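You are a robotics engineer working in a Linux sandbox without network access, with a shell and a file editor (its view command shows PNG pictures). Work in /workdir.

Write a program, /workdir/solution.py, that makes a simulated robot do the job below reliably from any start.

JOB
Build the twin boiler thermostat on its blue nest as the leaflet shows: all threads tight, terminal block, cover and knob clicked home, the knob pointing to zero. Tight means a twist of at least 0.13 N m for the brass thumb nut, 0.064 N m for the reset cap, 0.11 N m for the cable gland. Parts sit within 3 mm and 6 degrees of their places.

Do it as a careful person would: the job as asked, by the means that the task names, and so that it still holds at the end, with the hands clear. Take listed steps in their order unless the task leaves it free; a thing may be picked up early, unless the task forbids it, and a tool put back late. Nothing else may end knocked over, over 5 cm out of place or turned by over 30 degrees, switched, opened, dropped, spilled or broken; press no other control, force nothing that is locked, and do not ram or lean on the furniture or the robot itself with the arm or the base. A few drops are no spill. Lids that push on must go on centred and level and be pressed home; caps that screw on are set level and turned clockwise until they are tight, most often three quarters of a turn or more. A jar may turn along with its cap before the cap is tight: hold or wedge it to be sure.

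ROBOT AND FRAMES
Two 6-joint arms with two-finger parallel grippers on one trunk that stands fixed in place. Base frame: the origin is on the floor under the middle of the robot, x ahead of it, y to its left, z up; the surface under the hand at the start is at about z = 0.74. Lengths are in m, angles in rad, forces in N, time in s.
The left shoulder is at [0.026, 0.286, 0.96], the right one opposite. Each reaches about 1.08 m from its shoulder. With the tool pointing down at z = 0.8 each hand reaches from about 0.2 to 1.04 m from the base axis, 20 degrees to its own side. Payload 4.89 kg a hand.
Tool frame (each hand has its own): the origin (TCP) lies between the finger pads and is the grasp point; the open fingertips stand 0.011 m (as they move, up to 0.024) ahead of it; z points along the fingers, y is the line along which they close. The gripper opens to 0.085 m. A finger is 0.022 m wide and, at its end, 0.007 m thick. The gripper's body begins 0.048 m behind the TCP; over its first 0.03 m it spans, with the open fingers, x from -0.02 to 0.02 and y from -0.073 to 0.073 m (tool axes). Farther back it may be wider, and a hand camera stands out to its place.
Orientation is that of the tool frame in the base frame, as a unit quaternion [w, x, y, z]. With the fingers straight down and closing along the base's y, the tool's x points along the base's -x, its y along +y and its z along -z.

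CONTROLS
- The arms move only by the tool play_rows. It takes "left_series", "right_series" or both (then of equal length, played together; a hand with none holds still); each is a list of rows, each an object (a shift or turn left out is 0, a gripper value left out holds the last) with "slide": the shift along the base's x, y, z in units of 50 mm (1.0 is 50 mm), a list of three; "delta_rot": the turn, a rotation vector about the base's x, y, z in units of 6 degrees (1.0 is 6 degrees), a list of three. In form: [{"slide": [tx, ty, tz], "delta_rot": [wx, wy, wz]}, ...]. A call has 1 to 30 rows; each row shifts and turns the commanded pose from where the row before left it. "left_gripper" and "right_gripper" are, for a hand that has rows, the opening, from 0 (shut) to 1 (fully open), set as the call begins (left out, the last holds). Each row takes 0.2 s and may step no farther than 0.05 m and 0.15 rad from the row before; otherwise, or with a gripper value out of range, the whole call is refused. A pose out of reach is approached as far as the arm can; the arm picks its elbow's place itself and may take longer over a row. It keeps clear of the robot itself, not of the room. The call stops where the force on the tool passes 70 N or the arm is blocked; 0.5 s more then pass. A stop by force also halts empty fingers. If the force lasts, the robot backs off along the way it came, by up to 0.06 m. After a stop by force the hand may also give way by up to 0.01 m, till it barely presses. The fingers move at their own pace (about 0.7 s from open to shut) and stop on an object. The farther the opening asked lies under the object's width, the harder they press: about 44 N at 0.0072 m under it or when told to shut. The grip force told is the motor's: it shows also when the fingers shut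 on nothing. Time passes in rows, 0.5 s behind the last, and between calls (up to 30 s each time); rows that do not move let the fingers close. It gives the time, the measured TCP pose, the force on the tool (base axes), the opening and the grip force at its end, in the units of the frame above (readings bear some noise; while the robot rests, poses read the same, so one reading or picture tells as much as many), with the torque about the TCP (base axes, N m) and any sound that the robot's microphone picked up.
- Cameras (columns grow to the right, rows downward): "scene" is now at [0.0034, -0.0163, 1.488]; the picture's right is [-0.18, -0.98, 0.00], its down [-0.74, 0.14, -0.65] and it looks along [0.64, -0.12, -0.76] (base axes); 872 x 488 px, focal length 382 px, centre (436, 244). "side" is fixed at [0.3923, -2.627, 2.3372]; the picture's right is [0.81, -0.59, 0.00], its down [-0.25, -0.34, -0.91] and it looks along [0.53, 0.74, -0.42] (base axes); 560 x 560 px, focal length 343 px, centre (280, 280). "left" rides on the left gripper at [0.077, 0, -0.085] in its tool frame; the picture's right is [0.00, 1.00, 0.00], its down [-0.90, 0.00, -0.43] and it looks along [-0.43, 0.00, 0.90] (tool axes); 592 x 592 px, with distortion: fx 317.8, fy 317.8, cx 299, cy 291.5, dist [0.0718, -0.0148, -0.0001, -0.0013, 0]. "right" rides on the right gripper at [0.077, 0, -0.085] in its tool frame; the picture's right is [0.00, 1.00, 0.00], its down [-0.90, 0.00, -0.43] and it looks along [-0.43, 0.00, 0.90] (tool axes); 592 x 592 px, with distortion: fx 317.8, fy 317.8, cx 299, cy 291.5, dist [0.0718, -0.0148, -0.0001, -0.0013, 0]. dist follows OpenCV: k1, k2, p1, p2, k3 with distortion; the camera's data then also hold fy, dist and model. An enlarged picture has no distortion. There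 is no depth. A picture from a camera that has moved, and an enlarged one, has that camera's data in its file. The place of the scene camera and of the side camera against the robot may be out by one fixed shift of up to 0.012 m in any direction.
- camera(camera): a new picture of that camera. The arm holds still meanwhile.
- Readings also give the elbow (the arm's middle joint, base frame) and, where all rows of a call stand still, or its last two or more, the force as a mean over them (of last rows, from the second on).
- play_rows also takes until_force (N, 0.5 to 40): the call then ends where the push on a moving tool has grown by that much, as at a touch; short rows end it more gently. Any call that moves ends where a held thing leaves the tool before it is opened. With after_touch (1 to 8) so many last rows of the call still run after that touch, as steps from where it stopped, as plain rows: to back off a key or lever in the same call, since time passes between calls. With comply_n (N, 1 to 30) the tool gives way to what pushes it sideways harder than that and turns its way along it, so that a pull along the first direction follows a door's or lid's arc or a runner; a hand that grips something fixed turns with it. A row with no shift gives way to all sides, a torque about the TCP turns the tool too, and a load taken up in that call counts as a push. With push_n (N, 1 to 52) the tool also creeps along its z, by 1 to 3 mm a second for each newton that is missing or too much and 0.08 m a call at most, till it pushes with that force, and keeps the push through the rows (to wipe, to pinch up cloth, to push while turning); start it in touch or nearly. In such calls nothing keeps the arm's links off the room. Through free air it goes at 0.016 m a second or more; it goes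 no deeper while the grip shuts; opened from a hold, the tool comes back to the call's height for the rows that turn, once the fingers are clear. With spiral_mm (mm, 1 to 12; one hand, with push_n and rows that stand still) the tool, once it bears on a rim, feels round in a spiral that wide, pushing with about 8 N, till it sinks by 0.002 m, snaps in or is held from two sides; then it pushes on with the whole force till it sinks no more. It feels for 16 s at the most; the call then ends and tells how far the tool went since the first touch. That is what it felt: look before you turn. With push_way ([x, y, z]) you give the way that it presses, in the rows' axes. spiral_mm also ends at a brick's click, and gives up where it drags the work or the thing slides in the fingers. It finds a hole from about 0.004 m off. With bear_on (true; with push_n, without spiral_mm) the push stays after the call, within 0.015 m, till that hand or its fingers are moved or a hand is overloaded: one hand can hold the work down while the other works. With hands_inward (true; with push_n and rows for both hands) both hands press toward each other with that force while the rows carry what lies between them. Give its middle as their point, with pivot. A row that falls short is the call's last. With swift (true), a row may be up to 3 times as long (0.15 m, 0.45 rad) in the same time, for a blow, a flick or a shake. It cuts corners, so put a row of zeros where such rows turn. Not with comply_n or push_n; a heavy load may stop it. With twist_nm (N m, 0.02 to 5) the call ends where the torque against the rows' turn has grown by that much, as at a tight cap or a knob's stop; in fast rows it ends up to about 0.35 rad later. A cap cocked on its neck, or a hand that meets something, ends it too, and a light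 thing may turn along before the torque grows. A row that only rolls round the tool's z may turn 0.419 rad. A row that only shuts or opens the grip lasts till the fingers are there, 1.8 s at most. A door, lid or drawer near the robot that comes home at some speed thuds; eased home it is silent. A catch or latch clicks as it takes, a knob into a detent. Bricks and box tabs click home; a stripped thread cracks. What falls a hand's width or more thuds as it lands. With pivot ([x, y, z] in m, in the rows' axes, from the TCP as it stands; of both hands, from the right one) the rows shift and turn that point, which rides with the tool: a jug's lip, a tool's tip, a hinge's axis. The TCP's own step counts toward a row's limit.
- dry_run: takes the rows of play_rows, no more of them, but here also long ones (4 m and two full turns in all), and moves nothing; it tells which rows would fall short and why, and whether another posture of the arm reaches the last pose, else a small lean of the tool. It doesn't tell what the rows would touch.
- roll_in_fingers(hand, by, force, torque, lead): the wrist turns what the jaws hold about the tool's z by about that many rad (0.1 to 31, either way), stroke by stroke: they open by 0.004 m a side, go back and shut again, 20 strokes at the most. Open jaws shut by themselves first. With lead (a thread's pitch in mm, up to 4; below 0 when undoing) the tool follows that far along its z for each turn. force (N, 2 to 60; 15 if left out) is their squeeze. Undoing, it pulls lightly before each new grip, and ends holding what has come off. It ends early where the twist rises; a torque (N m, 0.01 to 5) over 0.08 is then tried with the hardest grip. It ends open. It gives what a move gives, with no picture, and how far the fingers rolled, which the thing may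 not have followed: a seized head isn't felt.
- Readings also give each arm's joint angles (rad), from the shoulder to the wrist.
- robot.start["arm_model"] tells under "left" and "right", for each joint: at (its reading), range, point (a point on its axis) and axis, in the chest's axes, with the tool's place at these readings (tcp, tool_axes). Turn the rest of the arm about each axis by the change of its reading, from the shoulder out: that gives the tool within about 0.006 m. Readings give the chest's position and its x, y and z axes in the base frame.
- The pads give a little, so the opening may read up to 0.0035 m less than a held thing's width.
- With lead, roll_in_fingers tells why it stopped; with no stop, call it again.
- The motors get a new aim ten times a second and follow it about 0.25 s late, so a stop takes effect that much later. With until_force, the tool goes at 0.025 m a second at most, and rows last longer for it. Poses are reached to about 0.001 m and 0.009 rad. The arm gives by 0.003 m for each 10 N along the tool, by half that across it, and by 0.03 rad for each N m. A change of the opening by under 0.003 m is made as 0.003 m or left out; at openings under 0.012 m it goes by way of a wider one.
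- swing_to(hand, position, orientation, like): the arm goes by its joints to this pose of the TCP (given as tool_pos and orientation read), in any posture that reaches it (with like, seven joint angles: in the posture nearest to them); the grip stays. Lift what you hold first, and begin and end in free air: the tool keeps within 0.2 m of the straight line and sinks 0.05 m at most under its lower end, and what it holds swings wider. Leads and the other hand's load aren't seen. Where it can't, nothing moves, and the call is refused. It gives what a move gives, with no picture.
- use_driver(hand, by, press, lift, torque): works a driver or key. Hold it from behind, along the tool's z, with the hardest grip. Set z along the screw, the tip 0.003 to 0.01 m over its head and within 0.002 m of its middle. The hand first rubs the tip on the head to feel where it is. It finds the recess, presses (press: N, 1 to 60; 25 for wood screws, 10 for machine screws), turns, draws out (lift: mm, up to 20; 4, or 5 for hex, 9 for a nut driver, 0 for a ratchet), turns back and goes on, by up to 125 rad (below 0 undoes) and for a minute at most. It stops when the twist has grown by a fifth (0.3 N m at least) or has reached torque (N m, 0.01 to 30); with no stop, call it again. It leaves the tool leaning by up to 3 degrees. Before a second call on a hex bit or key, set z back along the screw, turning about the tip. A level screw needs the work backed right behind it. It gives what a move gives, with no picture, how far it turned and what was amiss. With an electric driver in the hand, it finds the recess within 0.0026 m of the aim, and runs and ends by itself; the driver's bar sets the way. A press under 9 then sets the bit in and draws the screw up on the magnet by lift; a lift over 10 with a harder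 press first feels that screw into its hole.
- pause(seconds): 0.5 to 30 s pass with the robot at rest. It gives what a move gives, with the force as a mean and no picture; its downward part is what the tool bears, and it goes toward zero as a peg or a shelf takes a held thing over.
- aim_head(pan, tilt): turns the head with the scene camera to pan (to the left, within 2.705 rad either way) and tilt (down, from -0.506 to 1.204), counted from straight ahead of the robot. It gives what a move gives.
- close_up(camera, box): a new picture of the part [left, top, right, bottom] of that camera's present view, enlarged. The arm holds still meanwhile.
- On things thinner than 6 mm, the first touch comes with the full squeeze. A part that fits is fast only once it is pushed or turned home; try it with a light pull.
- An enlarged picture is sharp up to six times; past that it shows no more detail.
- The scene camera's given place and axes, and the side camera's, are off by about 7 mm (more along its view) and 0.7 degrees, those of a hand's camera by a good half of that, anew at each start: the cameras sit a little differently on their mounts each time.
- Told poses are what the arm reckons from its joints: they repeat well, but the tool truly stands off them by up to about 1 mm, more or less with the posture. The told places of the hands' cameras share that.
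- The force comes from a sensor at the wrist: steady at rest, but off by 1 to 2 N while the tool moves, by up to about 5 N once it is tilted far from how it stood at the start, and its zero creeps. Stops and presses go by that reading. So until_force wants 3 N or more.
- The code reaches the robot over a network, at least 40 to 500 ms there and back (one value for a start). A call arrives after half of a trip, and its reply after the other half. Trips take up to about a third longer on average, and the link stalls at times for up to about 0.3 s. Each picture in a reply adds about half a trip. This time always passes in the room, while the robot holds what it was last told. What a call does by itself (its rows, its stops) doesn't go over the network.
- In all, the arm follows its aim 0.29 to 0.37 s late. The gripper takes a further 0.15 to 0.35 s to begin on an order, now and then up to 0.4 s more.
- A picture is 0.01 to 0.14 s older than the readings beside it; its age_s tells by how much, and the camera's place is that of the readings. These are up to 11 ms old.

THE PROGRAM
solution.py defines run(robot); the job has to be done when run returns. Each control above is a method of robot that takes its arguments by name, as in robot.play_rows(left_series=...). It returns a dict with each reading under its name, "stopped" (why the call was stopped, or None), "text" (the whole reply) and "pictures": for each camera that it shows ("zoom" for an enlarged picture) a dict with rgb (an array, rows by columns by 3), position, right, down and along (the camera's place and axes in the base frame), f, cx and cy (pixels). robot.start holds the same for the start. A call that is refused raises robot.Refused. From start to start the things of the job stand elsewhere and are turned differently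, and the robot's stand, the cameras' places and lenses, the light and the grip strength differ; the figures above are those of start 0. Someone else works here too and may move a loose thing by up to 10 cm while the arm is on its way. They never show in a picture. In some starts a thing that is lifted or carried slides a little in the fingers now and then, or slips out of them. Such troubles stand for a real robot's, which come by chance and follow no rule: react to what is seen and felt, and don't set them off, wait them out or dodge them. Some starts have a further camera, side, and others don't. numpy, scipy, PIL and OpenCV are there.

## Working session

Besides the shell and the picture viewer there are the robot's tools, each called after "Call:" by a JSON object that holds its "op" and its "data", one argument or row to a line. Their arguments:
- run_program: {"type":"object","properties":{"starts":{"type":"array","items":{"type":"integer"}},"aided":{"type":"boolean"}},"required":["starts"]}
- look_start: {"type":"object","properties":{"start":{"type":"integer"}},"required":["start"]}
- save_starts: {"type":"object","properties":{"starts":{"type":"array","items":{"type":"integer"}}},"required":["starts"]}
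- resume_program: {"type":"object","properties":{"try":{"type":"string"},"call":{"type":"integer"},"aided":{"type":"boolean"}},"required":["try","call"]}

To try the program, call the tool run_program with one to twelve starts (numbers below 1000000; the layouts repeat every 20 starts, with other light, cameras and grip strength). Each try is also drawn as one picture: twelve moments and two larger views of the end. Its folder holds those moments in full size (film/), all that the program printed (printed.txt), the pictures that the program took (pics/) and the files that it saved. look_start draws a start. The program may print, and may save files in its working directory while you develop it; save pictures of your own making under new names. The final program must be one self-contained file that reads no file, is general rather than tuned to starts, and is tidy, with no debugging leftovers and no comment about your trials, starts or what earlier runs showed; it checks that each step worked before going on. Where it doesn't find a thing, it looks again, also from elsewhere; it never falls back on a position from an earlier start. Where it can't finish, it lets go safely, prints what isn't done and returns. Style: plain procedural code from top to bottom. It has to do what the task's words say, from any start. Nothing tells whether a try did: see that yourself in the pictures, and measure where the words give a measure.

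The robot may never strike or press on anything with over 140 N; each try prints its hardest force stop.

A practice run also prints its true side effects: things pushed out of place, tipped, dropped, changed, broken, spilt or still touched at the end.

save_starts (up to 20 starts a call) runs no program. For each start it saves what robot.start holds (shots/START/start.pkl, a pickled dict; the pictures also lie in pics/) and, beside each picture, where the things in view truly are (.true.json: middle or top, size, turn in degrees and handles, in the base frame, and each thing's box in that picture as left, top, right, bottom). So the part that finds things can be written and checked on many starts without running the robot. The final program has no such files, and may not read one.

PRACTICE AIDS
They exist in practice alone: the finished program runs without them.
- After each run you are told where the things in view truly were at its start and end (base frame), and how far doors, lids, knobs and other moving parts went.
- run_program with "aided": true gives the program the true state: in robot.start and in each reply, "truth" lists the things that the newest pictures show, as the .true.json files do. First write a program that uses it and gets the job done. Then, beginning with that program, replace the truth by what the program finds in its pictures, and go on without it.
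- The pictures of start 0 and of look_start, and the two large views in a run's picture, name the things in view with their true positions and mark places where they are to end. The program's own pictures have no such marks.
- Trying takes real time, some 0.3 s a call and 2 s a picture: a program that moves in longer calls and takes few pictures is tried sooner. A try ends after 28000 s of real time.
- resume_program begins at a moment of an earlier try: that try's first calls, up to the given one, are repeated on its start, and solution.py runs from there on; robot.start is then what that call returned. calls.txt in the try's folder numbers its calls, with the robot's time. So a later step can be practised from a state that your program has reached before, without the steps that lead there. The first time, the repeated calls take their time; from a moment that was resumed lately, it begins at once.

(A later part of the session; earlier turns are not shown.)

```bash
cd /workdir && cat src/25_kinds.py src/60_plan.py
```

```text
# ---------------------------------------------------------------- what is known about each kind of part


def tilted(degrees):
    """The direction, in a round part's frame, that points up when it leans by so much."""
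    return np.sin(np.radians(degrees)), 0, np.cos(np.radians(degrees))


def pinch(width, x0, x1, z0, z1, aims=(0,), place=np.eye(4), makeshift=False):
    """Two faces that the pads can press on, across the y of place; aims are places along its x.
    A makeshift one only serves to get a part out of an awkward place."""
    x, z = np.meshgrid(np.linspace(x0, x1, int((x1 - x0) / 2) + 1), np.linspace(z0, z1, int(z1 - z0) + 2))
    return SimpleNamespace(width=width, patch=np.column_stack([x.ravel(), 0 * x.ravel(), z.ravel()]), aims=aims, place=place,
                           makeshift=makeshift)


def kind_of(name, model, turns, mark, pinches, rests=((0, 0, 1),), lean=0.0, flips=(), stands=((0, 0, 1),), holders=()):
    """turns: in how many ways it is the same about its z. mark: colour, size and places of what gives it away in a picture.
    rests, lean: how it is likely to lie. flips: turns that look much alike. stands, holders: where it can be put down."""
    colour, size, *points = mark
    return SimpleNamespace(name=name, model=model, round=turns == ROUND, mark=(colour, size * MM, np.array(points) * MM),
                           turns=np.array([at(yaw=2 * np.pi * i / turns) for i in range(turns)]), pinches=pinches, grasps=None,
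                           rests=unit(rests), lean=lean, flips=np.radians([(0, 0, 0), *flips]), stands=stands, holders=holders)


ROUND, END_FOR_END = 24, [(0, 0, 180)]
ACROSS, UPRIGHT_OR_SIDE = at(yaw=np.pi / 2), [(0, 0, 1), (1, 0, 0)]
OVER_THE_RIM = [frame(turn([side * np.pi / 2, 0, 0]), (0, 0, 35.6 * MM)) for side in (-1, 1)]
KINDS = {kind.name: kind for kind in (
    kind_of('terminal', TERMINAL, 2, ('blue', 14, (0, 0, 8)), [pinch(40, -7, 7, 1, 14.6), pinch(16, -19, 19, 1, 14.6, place=ACROSS)],
            stands=UPRIGHT_OR_SIDE),
    kind_of('cap', CAP, ROUND, ('red', 16, (0, 0, 8)), [pinch(20.8, 0, 0, 0, 15)], stands=UPRIGHT_OR_SIDE),
    kind_of('blade', BLADE, 2, ('copper', 14, (0, 0, 3)), [pinch(17, -22, 22, 0, 8.2, (0, -12, 12)), pinch(44, -8, 8, 0, 8.2, place=ACROSS)],
            stands=[(0, 0, 1), (0, 1, 0)]),
    kind_of('pin', PIN, ROUND, ('red', 9, (0, 0, 16)), [pinch(11.6, 0, 0, 13.1, 20.8)], stands=[tilted(76)],
            holders=[('pin cups', at(0, y, 11.9)) for y in (-25, 25)]),
    kind_of('spring', SPRING, ROUND, ('green', 8, (0, 0, 7)), [pinch(9.6, 0, 0, 0, 13.3)],
            holders=[('spring pegs', at(x, 0, 2.8)) for x in (-25, 25)]),
    kind_of('nut', NUT, ROUND, ('brass', 14, (0, 0, 5)), [pinch(19.7, 0, 0, 1.5, 10.2)], stands=UPRIGHT_OR_SIDE),
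    kind_of('chassis', CHASSIS, 1, ('brass', 5, (48, 0, 60)),
            [pinch(42.2, -20, -4, 4, 19.5, [-12]), pinch(7.7, 0, 0, 25, 54, place=at(48) @ ACROSS, makeshift=True)],
            lean=0.3, flips=END_FOR_END),
    kind_of('bridge', BRIDGE, 1, ('red', 6, (24, 0, 19)),
            [pinch(31.2, -40, 40, 0, 8.3, (0, -15, 15, -30, 30)), pinch(5.8, 0, 0, 10, 34, place=at(-24) @ ACROSS, makeshift=True)],
            lean=0.6, flips=END_FOR_END),
    kind_of('cover', COVER, 1, ('grey', 45, (-40, 0, 36), (0, 0, 36), (40, 0, 36)),
            [pinch(58, -88, 88, 0, 71, (0, -30, 30, -55, 55)), *[pinch(71.2, -88, 88, 16, 29, (0, -30, 30), place) for place in OVER_THE_RIM]],
            rests=[(0, 1, 0), (0, -1, 0), (0, 0, 1)], flips=[(0, 0, 180), (180, 0, 0), (0, 180, 0)],
            stands=[(0, 0, 1), (1, 0, 0), (-1, 0, 0), (0, 1, 0), (0, -1, 0)]),
    kind_of('deck', DECK, 1, ('cream', 25, (0, 0, 7)), [pinch(48, -22, 22, 0, 10, (0, -10, 10)), pinch(44, -24, 24, 0, 10, (0, -10, 10), ACROSS)],
            lean=0.4, flips=END_FOR_END, stands=[(0, 0, 1), (0, 1, 0)]),
    kind_of('sensor', SENSOR, ROUND, ('copper', 5, (0, 0, 10), (0, 0, 21), (0, 0, 32)),
            [pinch(36, 0, 0, 66.5, 72.6), pinch(6.5, 0, 0, 18, 39, makeshift=True)],
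            rests=[tilted(77)], lean=1.5, stands=[tilted(76.5)], holders=[('rack', at(x, 0, 6.5)) for x in (-35, 35)]),
    kind_of('gland', GLAND, ROUND, ('white', 18, (0, 0, 17)), [pinch(22.8, 0, 0, 14, 24.3)], rests=[tilted(91)], lean=0.7,
            flips=[(0, 0, 20), (0, 0, 40)], stands=[tilted(91), (0, 0, 1)], holders=[('gland ring', at(0, 0, 4.7))]),
    kind_of('knob', KNOB, 1, ('dark', 22, (0, 0, 10)), [pinch(28.3, 0, 0, 0, 20.5, place=at(yaw=yaw)) for yaw in (0, -0.6, 0.6)],
            stands=[(0, 0, 1), (1, 0, 0), (-1, 0, 0)]),
    kind_of('bezel', BEZEL, ROUND, (None, 10, (0, 0, 4)), [pinch(44, 0, 0, 0, 7.2)]))}

# The leaflet's steps: the kind of part and its seat in the frame of the chassis, which lies on the nest's towers.
ON_NEST = at(0, 0, 72)
STEPS = [('chassis', at()),
         *[('sensor', at(x, 0, -58.5)) for x in SWITCHES],
         *[('deck', at(x, 0, 19.5)) for x in SWITCHES],
         *[('pin', at(x, 0, 17.3)) for x in SWITCHES],
         *[('blade', at(x, 0, 38)) for x in SWITCHES],
         *[('spring', at(x + 16, 0, 39.5)) for x in SWITCHES],
         ('terminal', at(71, 0, 4)),
         ('bridge', at(-12, 0, 54.2)),
         *[('nut', at(x, 0, 57.8)) for x in POSTS],
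         ('cover', at(0, 0, 4)),
         ('gland', at(65, 0, 71.3)),
         ('cap', at(12, 0, 75.2)),
         ('bezel', at(-36, 0, 75.2)),
         ('knob', at(-36, 0, 77.6, np.pi))]

# Threads: turns, pitch (mm) and the twist that counts as tight (N m). Clicks: how high (mm) the part stands before it is pressed.
THREADS = {'nut': (6, 0.8, 0.13), 'gland': (3, 1.2, 0.11), 'cap': (3, 1.0, 0.064)}
CLICKS = {'terminal': 2.6, 'cover': 0.6, 'knob': 2.8}


# ---------------------------------------------------------------- choosing grasps and places to put things down

FIELD_LOW, FIELD_STEP, FIELD_SIZE = np.array([-76.0, 0.0, -170.0]), np.array([1.0, 0.5, 1.0]), np.array([194, 184, 208])
ROOMY = 10.0


def padded_boxes(gap, closed):
    """The gripper's boxes, with a safety margin around all but the fingers."""
    boxes = gripper_boxes(gap, closed)
    boxes[2:] += [-2, 2, -2, 2, -2, 2]
    return boxes


@lru_cache(maxsize=3)
def gripper_field(gap, closed):
    """Distances, in tenths of a millimetre, from all that the gripper sweeps as it comes in along its z and closes."""
    grid = [low + step * np.arange(size) for low, step, size in zip(FIELD_LOW, FIELD_STEP, FIELD_SIZE)]
    field = np.full(FIELD_SIZE, 10 * ROOMY, np.int8)
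    for x0, x1, y0, y1, _, z1 in padded_boxes(gap, closed):
        x, y, z = (np.clip(10 * np.maximum(low - values, values - high), -50, 10 * ROOMY).astype(np.int8)
                   for values, low, high in zip(grid, (x0, y0, -1000), (x1, y1, z1)))
        np.minimum(field, np.maximum(np.maximum(x[:, None, None], y[:, None]), z), out=field)
    return field


def room_for_gripper(tools, gap, closed, points):
    """For each tool pose, how far (mm) the gripper stays from these points on its way in."""
    field, room = gripper_field(gap, closed), np.full(len(tools), ROOMY)
    if not len(points):
        return room
    scale, points = (1 / (MM * FIELD_STEP)), np.column_stack([points, np.ones(len(points))]).T.astype(np.float32)
    for first in range(0, len(tools), 20):
        local = (np.linalg.inv(tools[first:first + 20])[:, :3] * scale[:, None]).astype(np.float32) @ points
        np.abs(local[:, 1], out=local[:, 1])
        x, y, z = (np.clip(local[:, i] + np.float32(0.5 - FIELD_LOW[i] / FIELD_STEP[i]), 0, FIELD_SIZE[i] - 1).astype(np.int32)
                   for i in range(3))
        room[first:first + 20] = field.take((x * FIELD_SIZE[1] + y) * FIELD_SIZE[2] + z).min(axis=1) / 10
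    return room


def room_over_table(tools, gap, closed):
    """For each tool pose, how far (mm) the gripper stays above the bench."""
    boxes, up = padded_boxes(gap, closed), tools[:, 2, None, :3]
    lowest = np.minimum(up[..., 0] * boxes[:, 0], up[..., 0] * boxes[:, 1]) - np.abs(up[..., 1]) * boxes[:, 3] + up[..., 2] * boxes[:, 5]
    return (tools[:, 2, 3] - cell.table) / MM + lowest.min(axis=1)


def points_near(things, place, reach):
    """Surface points of these things within reach of a place, thinned out with the distance."""
    points = np.concatenate([np.zeros((0, 3))] + [apply(pose, model.cloud) for model, pose in things])
    distance = np.linalg.norm(points - place, axis=1)
    points, size = points[distance < reach], np.where(distance < 0.06, 1.5 * MM, 5 * MM)[distance < reach]
    points, size = points[np.argsort(-points[:, 2])], size[np.argsort(-points[:, 2])]
    cells = (points / size[:, None] + 2000).astype(np.int64) @ [1, 2 ** 14, 2 ** 28]
    return points[np.unique(cells, return_index=True)[1]]


def pinch_grasps(kind, spot):
    """Tool poses that take a part by one of its pinches, in the part's frame: (pose, cost, lean away from the part's z)."""
    found = []
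    for tilt, roll, aim in product(np.radians([-7, 7, *range(-180, 180, 15)]), (0,) if kind.round else (0, np.pi), spot.aims):
        rot = turn([0, tilt, 0]) @ DOWN @ turn([0, 0, roll])
        middle = np.array([aim, 0, spot.patch[:, 2].mean()])
        local = (spot.patch - middle) @ rot
        square = abs(np.sin(2 * tilt)) < 0.01
        depths = (3.5, 4.5, 5.5, 6.5, 8, 10, 13, 17, 22, 28) if square else (3.7, 4.5, 6.5, 9, 13, 18, 26)
        for side in (0,) if square or spot.width > 50 else (0, -6, 6):
            under = local[np.abs(local[:, 0] - side) < 10.1]
            for depth in (12, 20) if spot.width > 50 else depths:
                tip = under[:, 2].min() + depth
                pressed = under[under[:, 2] < tip - 0.4]
                if tip < under[:, 2].max() + 8:
                    pose = spot.place @ frame(rot, (middle + rot @ [side, 0, tip - fingertip(spot.width)]) * MM)
                    lever = np.linalg.norm(apply(spot.place, (middle + rot @ pressed.mean(axis=0)) * MM)[:2]) / MM
                    hold = 8 / min(depth, 20) + 5 / np.clip(np.linalg.norm(np.ptp(pressed, axis=0)), 1, 20)
                    lean = np.pi if spot.makeshift else angle(pose[:3, 2], -UP)
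                    found.append((pose, hold + lever / 25 + abs(side) / 15 + 4 * spot.makeshift, lean))
    return found


def grasps_of(kind):
    """All grasps of a kind of part in which the gripper touches it with the pads alone."""
    if kind.grasps is None:
        rows = []
        for spot in kind.pinches:
            grasps = pinch_grasps(kind, spot)
            room = room_for_gripper(np.array([g[0] for g in grasps]), spot.width + 6, spot.width + 3, kind.model.cloud)
            rows += [(*grasp, spot.width) for grasp, free in zip(grasps, room) if free >= 0.9]
        kind.grasps = SimpleNamespace(**dict(zip(('poses', 'costs', 'leans', 'widths'), map(np.array, zip(*rows)))))
    return kind.grasps


def levelled(kind, pose):
    """The same pose, with a round part rolled so that its y lies level, or along the nest's if it stands upright."""
    if not kind.round:
        return pose
    axis = pose[:3, 2]
    y = unit(np.cross(UP, axis)) if abs(axis[2]) < 0.99 else unit(np.cross(axis, cell.nest[:3, 0]))
    return frame(np.column_stack([np.cross(y, axis), y, axis]), pose[:3, 3])


def stop_at(pose, base=None, seat=False, drop=0.0, slack=0.0):
    """A place for a part. base: the fixture that it is to go into or onto there. drop: how far it may still sink when let go.
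    slack: for the place where it lies now, how deep it may seem to reach into its neighbours on the way out."""
    return SimpleNamespace(pose=pose, base=base, seat=seat, drop=drop, slack=slack, costs=None)


def base_things(name):
    """A fixture and the parts that are built onto it."""
    built = [(part.kind.model, part.pose) for part in cell.parts if part.seated and name == 'nest']
    return [cell.fixtures[name], *built] if name else []


def on_nest(part, height=0.0):
    """Whether a loose part lies on the nest or close up to it, reaching higher than height."""
    points = apply(inverse(cell.nest) @ part.pose, part.kind.model.cloud)
    return np.any((np.abs(points[:, 0]) < 0.112) & (np.abs(points[:, 1]) < 0.046) & (points[:, 2] > height))


def base_of(part):
    """The name of the fixture that a loose part sits in or on, or None."""
    for name, place in part.kind.holders:
        if apart(part.kind, part.pose, cell.fixtures[name][1] @ place) < 8 * MM:
            return name
    return 'nest' if on_nest(part, ON_NEST[2, 3]) else None


def tools_at(kind, grasps, stop):
    """The tool's poses at a stop, for each grasp and each turn of the part."""
    return (levelled(kind, stop.pose) @ kind.turns)[None] @ grasps.poses[:, None]


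def rate_stop(kind, grasps, stop, things, maps):
    """Note at a stop, for each hand, grasp and turn of the part, what it costs to be there."""
    poses = tools_at(kind, grasps, stop)
    stop.costs = np.full((2, *poses.shape[:2]), np.inf, np.float32)
    points = points_near(things, apply(stop.pose, kind.model.middle), 0.19 + kind.model.radius)
    most_lean = np.pi if not stop.seat else 0.01 if kind.name in THREADS or kind.name in CLICKS else 0.27
    lift = frame(np.zeros((3, 3)), max(0.09, (kind.model.high[2] + 0.05) * bool(stop.base)) * UP) - frame(np.zeros((3, 3)))
    for width in np.unique(grasps.widths):
        wanted = (grasps.widths == width) & (grasps.leans <= most_lean)
        i, j = np.nonzero(wanted[:, None] & (poses[..., 2, 2] < -0.45))
        room = room_over_table(poses[i, j], width + 6, width + 3)
        i, j, room = i[room > 1], j[room > 1], room[room > 1]
        tools, costs = poses[i, j], []
        for hand in SIDE:
            joints, able, balls = posture(hand, tools)
            able &= posture(hand, tools + lift)[1] & posture(hand, tools @ at(z=-85))[1]
            able &= np.all(balls[..., 2] > maps[1][grid_index(balls)] + ARM_RADIUS + 0.01, axis=1)
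            strain = 0.06 * joints[:, 5] ** 2 + 0.3 / np.maximum(joints[:, 2], 0.1) + 2 * np.maximum(joints[:, 2] - 2.3, 0)
            costs.append(np.where(able, strain + 3 * (1 + tools[:, 2, 2]) + 0.1 * (hand != cell.working), np.inf))
        tried = np.isfinite(costs).any(axis=0)
        room[tried] = np.minimum(room[tried], room_for_gripper(tools[tried], width + 6, width + 3, points))
        stop.costs[:, i, j] = np.array(costs) + np.where(room >= 1, 1.5 / np.clip(room, 1, 7), np.inf)
    stop.costs += 8 * stop.seat * grasps.leans[:, None] + 0.5 * (not stop.base)


def part_passes(model, pose, way, things, margin, length=0.12):
    """Whether a part can go from this pose along way without coming nearer to these things than margin.
    A margin below zero counts from how deep it seems to reach into them already."""
    points = points_near(things, apply(pose, model.middle) + length / 2 * way, model.radius + length / 2 + 0.01)
    moved = np.concatenate([points - way * k for k in np.arange(0.003, length, 0.006)])
    if margin < 0:
        margin = min(margin, clearance(model, apply(inverse(pose), points), MM).min(initial=0) + margin / 2)
    return clearance(model, apply(inverse(pose), moved), max(margin, 0) + MM).min(initial=1) > margin


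def way_out(kind, stop, tool_pose, width, others):
    """A direction in which the gripper can take the part away from a stop (or, turned about, bring it there), or None."""
    back, points = -tool_pose[:3, 2], points_near(others, tool_pose[:3, 3], 0.25)
    flat = unit(back * [1, 1, 0])
    around = [thing for thing in others if not any(thing[1] is pose for _, pose in base_things(stop.base))]
    for way in [UP] + ([back, unit(flat + 0.3 * UP)] if stop.slack and back[2] < 0.98 else []):
        swept = np.array([shifted(tool_pose, way * k) for k in np.arange(0.004, 0.12, 0.006)])
        if room_for_gripper(swept, width + 6, width + 3, points).min() > 0.5 \
                and part_passes(kind.model, stop.pose, way, around, -stop.slack if stop.slack else 1.5 * MM):
            return way
    return None


def free_spots(things, count=7):
    """Places on the bench that lie far from everything, in the order of their room."""
    x, y = np.meshgrid(np.arange(-0.46, 0.461, 0.01), np.arange(-0.13, 0.221, 0.01))
    places = apply(cell.nest, np.column_stack([x.ravel(), y.ravel(), 0 * x.ravel()]))
    heights = skylines(things, 0)[0]
    room = cv2.distanceTransform(np.uint8(heights < cell.table + MM), cv2.DIST_L2, 5)[grid_index(places)] * GRID
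    room, spots = np.minimum(room, y.ravel() - BENCH_FRONT) - 0.05 * np.abs(x.ravel()), []
    for _ in range(count):
        spots.append(places[room.argmax()])
        room[np.linalg.norm(places - spots[-1], axis=1) < 0.13] = -1
    return spots


def resting_stops(kind, things):
    """The kind's empty holders, and poses on free spots of the bench."""
    stops = [stop_at(shifted(cell.fixtures[name][1] @ place, 2.5 * MM * UP), name, drop=2.5 * MM) for name, place in kind.holders]
    stops = [stop for stop in stops if overlap(kind.model, stop.pose, [t for t in things if t is not cell.fixtures[stop.base]]) < 0.5 * MM]
    for spot, up in product(free_spots(things), kind.stands):
        for yaw in [0] if kind.round and up[2] == 1 else np.arange(0, 2 * np.pi, np.pi / 4):
            rot = cell.nest[:3, :3] @ turn(UP * yaw) @ aligning(unit(up), UP)
            pose = frame(rot, spot - (rot @ kind.model.middle) * [1, 1, 0] - (kind.model.corners @ rot[2]).min() * UP)
            points = points_near(things, spot, kind.model.radius + 0.03)
            if not len(points) or clearance(kind.model, apply(inverse(pose), points), 0.012).min() > 0.01:
                stops.append(stop_at(pose))
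    return stops


def cheapest_chain(kind, stops, goals):
    """The cheapest chain of moves from the first stop to one of the goals: [(from, to, hand, grasp)], and its cost."""
    best = np.array([stop.costs.min(axis=2) for stop in stops], np.float32).reshape(len(stops), -1)
    costs = np.tile(grasps_of(kind).costs, 2).astype(np.float32) + 4
    totals, chains, open_ones = np.where(np.arange(len(stops)) == 0, 0, np.inf), {0: []}, np.ones(len(stops), bool)
    while np.isfinite(totals[open_ones]).any():
        here = np.where(open_ones, totals, np.inf).argmin()
        if any(stops[here] is goal for goal in goals):
            return chains[here], totals[here]
        open_ones[here] = False
        moves = best + (best[here] + costs)
        for there in np.flatnonzero(totals[here] + moves.min(axis=1) < totals):
            totals[there] = totals[here] + moves[there].min()
            chains[there] = chains[here] + [(stops[here], stops[there], *divmod(moves[there].argmin(), len(costs) // 2))]
    return None, np.inf


def checked_move(kind, chain, things, maps):
    """The first move of a chain if every move's ways in and out are free; what is not free is struck off."""
    moves, grasps = [], grasps_of(kind)
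    for source, target, hand, grasp in chain:
        ends, width = [], grasps.widths[grasp]
        for stop in (source, target):
            tools = tools_at(kind, grasps, stop)
            pose = tools[grasp, stop.costs[hand, grasp].argmin()]
            way = way_out(kind, stop, pose, width, things)
            if way is None or clear_pose(list(SIDE)[hand], pose, -pose[:3, 2] if stop is source else UP, width + 6, 0.06, maps) is None:
                alike = (tools[..., :3, 2] @ pose[:3, 2] > 0.995) & (tools[..., :3, 0] @ pose[:3, 0] > 0.96)
                stop.costs[slice(None) if way is None else hand, alike] = np.inf
                return None
            ends.append((pose, way))
        (take, way), (leave, _) = ends
        moves.append(SimpleNamespace(hand=list(SIDE)[hand], width=width, take=take, way=way,
                                     wanted=leave @ inverse(take) @ source.pose, target=target))
    return moves[0]


def plan_move(part, goals, things):
    """The next move that takes a part toward one of the goals, by way of other stops where need be; or None."""
    kind, grasps, maps, flight = part.kind, grasps_of(part.kind), skylines(things, 0.005), flight_maps()
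    stops = [stop_at(part.pose, base_of(part), slack=1.2 * MM * (1 + part.stuck)), *goals]
    rate_stop(kind, grasps, stops[0], things, maps)
    for hand, pose in part.shunned:
        alike = np.abs(np.einsum('gtij,ij->gtj', tools_at(kind, grasps, stops[0])[..., :3, :3], pose[:3, :3])).min(axis=2) > 0.93
        stops[0].costs += 4 * alike * np.where(np.array(list(SIDE)) == hand, 1, 0.5)[:, None, None]
    if not np.isfinite(stops[0].costs).any():
        return None
    for direct in (True, False):
        stops += [] if direct else resting_stops(kind, things)
        for stop in stops:
            if stop.costs is None:
                rate_stop(kind, grasps, stop, things, maps)
        for _ in range(60):
            chain, cost = cheapest_chain(kind, stops, goals)
            if chain is None or direct and cost > 16:
                break
            move = checked_move(kind, chain, things, flight)
            if move:
                return move
    return None


def plan_push(part, things):
    """A stroke of the shut fingers that pushes a part out of a place where it can't be gripped; or None."""
    model, middle, own = part.kind.model, apply(part.pose, part.kind.model.middle), apply(part.pose, part.kind.model.cloud[::3])
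    points, maps, flight, plans = points_near(things, middle, 0.3), skylines(things, 0.005), flight_maps(), []
    tools = np.array([frame(turn(UP * heading) @ turn([0, tilt, 0]) @ DOWN, middle)
                      for heading in np.arange(0, 2 * np.pi, np.pi / 8) for tilt in np.radians([0, -20, 20, -40, 40, -55, 55])])
    tools[:, 2, 3] += max(own[:, 2].min() - cell.table, 0) + (2.5 - room_over_table(tools, 4, 4)) * MM
    tools[:, :2, 3] -= fingertip(4) * MM * tools[:, :2, 2]
    tools, tall = tools[room_for_gripper(tools, 4, 4, own) < -1.5], points_near(things, middle, 0.4)
    tall = cKDTree(tall[tall[:, 2] > own[:, 2].max()])
    for heading in np.arange(0, 2 * np.pi, np.pi / 8):
        way = turn(UP * heading)[:, 0]
        if not part_passes(model, part.pose, way, things, -1.2 * MM, 0.05):
            continue
        starts, step = tools.copy(), frame(pos=0.002 * way) - np.eye(4)
        for _ in range(int(model.radius / 0.002) + 30):
            starts[room_for_gripper(starts, 4, 4, own) < 2] -= step
        for count in range(0, 25, 3):
            starts = starts[room_for_gripper(starts + count * step, 4, 4, points) >= 1]
        for hand in SIDE if len(starts) else ():
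            _, able, balls = posture(hand, starts)
            able &= posture(hand, starts + 24 * step)[1] & np.all(balls[..., 2] > maps[1][grid_index(balls)] + ARM_RADIUS + 0.02, axis=1)
            gain = min(tall.query(middle + 0.045 * way)[0], 0.08) / 0.03 - (hand != cell.working) * 0.1
            plans += [(gain - start[2, 2], hand, start, way) for start in starts[able]]
    for _, hand, start, way in sorted(plans, key=lambda plan: -plan[0]):
        entry = clear_pose(hand, start, -start[:3, 2], 4, 0.03, flight)
        if entry is not None:
            return SimpleNamespace(hand=hand, entry=entry, start=start, shift=0.048 * way)
    return None


def plan_for_held(part, things):
    """A move that puts the held part down, as it now sits between the fingers, in a holder or on the bench; or None."""
    grasps = SimpleNamespace(poses=inverse(part.in_hand)[None], widths=np.array([part.width]), leans=np.zeros(1))
    stops, maps, hand = resting_stops(part.kind, things), skylines(things, 0.005), list(SIDE).index(part.hand)
    for stop in stops:
        rate_stop(part.kind, grasps, stop, things, maps)
    stop = min(stops, key=lambda other: other.costs[hand].min(), default=None)
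    if stop is None or np.isinf(stop.costs[hand].min()):
        return None
    return SimpleNamespace(wanted=tools_at(part.kind, grasps, stop)[0, stop.costs[hand, 0].argmin()] @ part.in_hand, target=stop)
```

```bash
cd /workdir && cat src/65_look.py src/80_job.py
```

```text
# ---------------------------------------------------------------- keeping track of the parts

OUTLOOKS = {0: [(x, 20) for x in (-400, -150, 100, 350)], 90: [(x, -40) for x in (330, 0, -350)],
            180: [(x, 20) for x in (-400, -150, 100, 350)]}
UPSIDE_DOWN = np.array([np.pi, 0, 0])


def new_part(kind):
    """last: where it was, while its pose is unknown. shunned: grasps that failed. touched: when it was last handled."""
    return SimpleNamespace(kind=kind, pose=None, last=None, seated=False, tumbled=False, shunned=[],
                           misses=0, stuck=0, slides=0, jams=0, presses=0, touched=0.0)


def loose_parts():
    return [part for part in cell.parts if part.pose is not None and not part.seated]


def lose(part):
    """Give up on where a part was thought to be."""
    part.last, part.pose = part.pose, None
    part.misses += 1


def refit(kind, pose, views, reach, spread, others=()):
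    """As fit_pose, but a round part keeps its roll."""
    new, score = fit_pose(kind.model, pose, views, reach, spread, others)
    return (frame(aligning(pose[:3, 2], new[:3, 2]) @ pose[:3, :3], new[:3, 3]) if kind.round else new), score


def settled(kind, pose):
    """The pose set exactly on one of the part's flat sides if it stands that way on the bench, and whether it does."""
    up = max(np.eye(3), key=lambda axis: abs(axis @ pose[2, :3]))
    up = pose[:3, :3] @ up * np.sign(up @ pose[2, :3])
    on_bench = apply(pose, kind.model.corners)[:, 2].min() < cell.table + 1.8 * MM
    if not on_bench or angle(up, UP) > min(0.1, 1.2 * MM / kind.model.radius) or kind.round and abs(pose[2, 2]) < 0.9:
        return pose, False
    pivot = frame(pos=apply(pose, kind.model.middle))
    pose = pivot @ frame(aligning(up, UP)) @ inverse(pivot) @ pose
    return shifted(pose, (cell.table - apply(pose, kind.model.corners)[:, 2].min()) * UP), True


def fitted(part, pose, views, reach):
    """How well the pictures bear out that a part lies about like this, and its pose as refined on them."""
    kind, others = part.kind, obstacles(part)
    pose, flat = settled(kind, pose)
    height, tilt = 0.0001 if flat or base_of(part) else 0.001, 0.002 if flat else 0.04
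    pose, score = refit(kind, pose, views, reach, [0.003, 0.003, height, tilt, tilt, 0.08], others)
    likely = (score > 0.6 or colour_score(kind, pose, views, others) > 0.15) and not known_already(kind, pose, others)
    return score * likely, pose


def nudged(part, views):
    """The pose that suits the pictures best, of those that a part has after it was pushed or has rolled a little."""
    model, middle = part.kind.model, frame(pos=apply(part.pose, part.kind.model.middle))
    step, views = np.clip(model.radius / 12, MM, 2 * MM), [unexplained(view, obstacles(part)) for view in views]
    poses = [middle @ at(yaw=k * 1.5 * step / model.radius) @ inverse(middle) @ part.pose for k in range(-10, 11)]
    return ranked(model, poses, views, step, square_of_shifts(0.02, step))[0]


def relocate(part, views, reach, least, roam=False):
    """Fit a part to new pictures where it was last seen; with roam, also flipped or a little way off. Tells whether it is there."""
    best, pose = fitted(part, part.pose, views, reach)
    flips = [*part.kind.flips[1:] * (not part.kind.round), *[UPSIDE_DOWN] * part.tumbled]
    guesses = [flipped(part.kind, part.pose, flip) for flip in flips if flip.any()] if roam else []
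    for guess in guesses + ([nudged(part, views)] if roam and best < 0.62 else []):
        score, other = fitted(part, guess, views, reach)
        if score - 0.07 > best:
            best, pose = score - 0.07, other
    if best > least:
        part.pose = pose
    return best > least


def outlook(hand, target, distance, heading, slant=32):
    """A viewpoint onto target, with the heading against the nest's x; angles in degrees."""
    heading = np.arctan2(cell.nest[1, 0], cell.nest[0, 0]) + np.radians(heading)
    return good_viewpoint(hand, target, distance, heading, np.radians(slant))


def nearest_hands(place):
    return sorted(SIDE, key=lambda hand: np.linalg.norm(place - arm_base(hand)) - 0.15 * (hand == cell.working))


def bench_pictures():
    """Pictures of the whole bench from three directions, new ones each time, and closer ones of the nest."""
    views, swing, cell.looks = [], (0, 35, -35, 18, -18)[cell.looks % 5], cell.looks + 1
    for hand, (heading, places) in product(SIDE, OUTLOOKS.items()):
        for x, y in places:
            poses = {other: outlook(other, (cell.nest @ at(x + swing, y))[:3, 3], 0.385, heading + swing) for other in SIDE}
            able = [other for other in list(SIDE)[::1 if x < 0 else -1] if poses[other] is not None]
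            if able[:1] == [hand] and travel(hand, poses[hand], FULL_GAP):
                views += [hand_picture(hand, column, 206, 158) for column in (158, 434)]
        for model, place in (cell.fixtures['nest'], cell.fixtures['rack']):
            pose = outlook(hand, apply(place, model.middle), 0.27, heading + swing, 35)
            if pose is not None and travel(hand, pose, FULL_GAP):
                views.append(picture_of(hand, apply(place, model.corners), 0.015))
                break
    return views


def pictures_around(place, radius):
    """Pictures of a part of the bench from three or four directions, new ones each time."""
    views, headings, cell.looks = [], [37 * cell.looks + turned for turned in (0, 90, 180, 270)], cell.looks + 1
    for hand in nearest_hands(place):
        poses = {heading: outlook(hand, place, 0.19 + 0.9 * radius, heading) for heading in headings if len(views) < 3}
        poses = [(posture(hand, pose[None])[0][0, 5], heading, pose) for heading, pose in poses.items() if pose is not None]
        for _, heading, pose in sorted(poses, key=lambda entry: entry[0]):
            if travel(hand, pose, FULL_GAP):
                views.append(picture_of(hand, [place], 1.1 * radius))
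                headings.remove(heading)
    return views


def take_stock(views, low, high, wanted=None):
    """Check the loose parts that these pictures show well, and search a part of the bench for the missing ones."""
    for part in loose_parts():
        model, others = part.kind.model, obstacles(part)
        near = [view for view in views_of(model, part.pose, views)
                if len(sampled_skin(view, model, part.pose, others)[0]) > 0.2 * min(len(model.skin), 1000)]
        if len(near) > 1 and not relocate(part, near, 3 * MM, 0.33):
            lose(part)
    for part in 2 * cell.parts:
        if part.pose is None and part is not wanted:
            fit = search(part.kind, views, low, high, obstacles())
            if fit:
                part.pose, part.last = fit.pose, None


def likely_poses(part):
    """Where a lost part may well be: in one of its holders, in the seat that is next, or where it was last."""
    name, seat = STEPS[sum(other.seated for other in cell.parts)]
    return [cell.fixtures[holder][1] @ place for holder, place in part.kind.holders] \
        + [cell.nest @ ON_NEST @ seat] * (name == part.kind.name) + [part.last] * (part.last is not None)


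def look_for(part):
    """Look again for a part, however it lies: around where it was last, then over the whole bench."""
    kind, fits = part.kind, []
    for doubt, radius in zip((0, 0.04, 0.08), (0.13, 0.24, None) if part.last is not None and part.misses < 4 else (None,)):
        if radius:
            place = apply(part.last, kind.model.middle) * [1, 1, 0] + (cell.table + 0.02) * UP
            views, middle = pictures_around(place, radius), apply(inverse(cell.nest), place)[:2]
            low, high = np.maximum(middle - radius, WHOLE_BENCH[0]), np.minimum(middle + radius, WHOLE_BENCH[1])
        else:
            views, (low, high) = bench_pictures(), WHOLE_BENCH
        take_stock(views, low, high, part)
        for pose in likely_poses(part):
            fit = len(views_of(kind.model, pose, views)) > 1 and judged(kind, pose, views, obstacles(), 4 * MM, np.inf)
            fits += [(fit.score - doubt, fit)] if fit and fit.score and fit.edges > 0.42 else []
        for anyhow in (False, True):
            if not any(fit.edges > 0.62 for _, fit in fits) or part.tumbled:
                fit = search(kind, views, low, high, obstacles(), anyhow)
                fits += [(fit.score - doubt - 0.05 * anyhow, fit)] if fit else []
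        if any(fit.edges > 0.47 for _, fit in fits):
            break
    part.pose, part.last = max(fits, key=lambda entry: entry[0])[1].pose if fits else None, None


def sight_nest():
    """Find the nest roughly with the head's camera, then with a hand's. Gives the head's picture, or None."""
    for pan in (None, 0, 0.5, -0.5):
        if pan is not None:
            travel('left', park_pose('left'))
            order('aim_head', pan=pan, tilt=0.85)
            order('camera', camera='scene')
        scene = make_view(cell.reading['pictures']['scene'], 'scene')
        nest = find_nest(scene)
        if nest is None:
            continue
        set_nest(nest)
        for hand, heading in product(nearest_hands(nest[:3, 3]), (90, 45, 135)):
            pose = outlook(hand, nest[:3, 3], 0.45, heading)
            seen = find_nest(hand_picture(hand, 296, 200, 200)) if pose is not None and travel(hand, pose, FULL_GAP) else None
            if seen is not None and angle(seen[:3, 0], nest[:3, 0]) < 0.3 and np.linalg.norm((seen - nest)[:3, 3]) < 0.08:
                set_nest(seen)
                return scene
    return None


def survey_bench():
    """Find the nest, calibrate the hands' cameras on it, and find the leaflet and the parts. Tells whether that worked."""
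    scene, views = sight_nest(), []
    if scene is None:
        return False
    for _ in range(3):
        views += bench_pictures()
        nests, bends, scores = zip(*[calibrate(hand, [view for view in views if view.camera == hand]) for hand in SIDE])
        if min(scores) > 0.35:
            break
    else:
        return False
    mean = (nests[0] + nests[1]) / 2
    set_nest(frame(turn(UP * np.arctan2(mean[1, 0], mean[0, 0])), (*mean[:2, 3], cell.table)))
    for hand, seen, bend in zip(SIDE, nests, bends):
        cell.bend[hand], cell.offset[hand] = bend, cell.nest[:3, 3] - seen[:3, 3]
        cell.drift[hand] = cell.drift[hand] + cell.offset[hand]
        own = [view for view in views if view.camera == hand]
        for view in own:
            view.told = shifted(view.told, cell.offset[hand])
        balance(hand, own)
    cell.walls = [(LEAFLET, find_leaflet([*views, scene])), (BACK_PANEL, cell.nest)]
    cell.parts = [new_part(kind) for kind in KINDS.values() for name, _ in STEPS if name == kind.name]
    take_stock(views, *WHOLE_BENCH)
    return True


# ---------------------------------------------------------------- the job


def move_away(part, place):
    """A move that takes a part into a holder, or else onto the bench away from place; or None."""
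    things = obstacles(part)
    stops = [stop for stop in resting_stops(part.kind, things) if np.linalg.norm((stop.pose[:3, 3] - place)[:2]) > 0.14]
    for goals in ([stop for stop in stops if stop.base], [stop for stop in stops if not stop.base]):
        plan = plan_move(part, goals, things) if goals else None
        if plan:
            return plan
    return None


def next_move(parts, seat):
    """The part to move next, and how: first what lies on the nest, then one of these parts, else what hems them in."""
    for other in loose_parts():
        plan = not any(other is part for part in parts[:1]) and on_nest(other) and move_away(other, cell.nest[:3, 3])
        if plan:
            return other, plan
    for part in parts:
        plan = plan_move(part, [stop_at(seat, 'nest', True)], obstacles(part))
        if plan:
            return part, plan
    points = apply(parts[0].pose, parts[0].kind.model.cloud[::5])
    others = [other for other in loose_parts() if other is not parts[0]]
    gaps = [clearance(other.kind.model, apply(inverse(other.pose), points), 0.07).min() for other in others]
    for i in np.argsort(gaps)[:np.sum(np.array(gaps) < 0.07)]:
        plan = move_away(others[i], points.mean(axis=0))
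        if plan:
            return others[i], plan
    return None, None


def build_in(kind, seat):
    """Do one step of the leaflet. Tells whether a part of this kind now sits in that seat."""
    wanted, searches = [part for part in cell.parts if part.kind is kind and not part.seated], 0
    for _ in range(24):
        for part in cell.parts:
            if part.pose is None and part.last is not None:
                look_for(part)
        parts = sorted([part for part in wanted if part.pose is not None], key=lambda part: (base_of(part) is None, -part.touched))
        for part in parts if kind.name not in THREADS and kind.name not in CLICKS else ():
            if apart(kind, part.pose, seat) < 2 * MM:
                part.pose, part.seated = seat, True
                return True
        part, plan = next_move(parts, seat) if parts else (None, None)
        if plan is None:
            searches += 1
            if searches > 6:
                return False
            if parts:
                if parts[0].stuck:
                    push_clear(parts[0])
                parts[0].stuck = min(parts[0].stuck + 1, 2)
                lose(parts[0])
            look_for((parts or wanted)[0])
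        elif take(part, plan) and put(part, plan) and part.seated:
            return True
        if cell.held is not None:
            set_aside(cell.held)
    return False


def run(robot):
    cell.robot, cell.reading, done = robot, dict(robot.start), 0
    try:
        if not survey_bench():
            print('The nest was not found.')
        while cell.parts and done < len(STEPS) and build_in(KINDS[STEPS[done][0]], cell.nest @ ON_NEST @ STEPS[done][1]):
            done += 1
    except robot.Refused as refusal:
        print('The robot refused a call:', refusal)
        if cell.held is not None:
            set_aside(cell.held)
    travel(cell.working, park_pose(cell.working))
    if done < len(STEPS):
        print('Not done:', ', '.join(name for name, _ in STEPS[done:]))
    for doubt in cell.doubts:
        print('Not sure to be done:', doubt)
    if done == len(STEPS) and not cell.doubts:
        print('The thermostat is built.')
```

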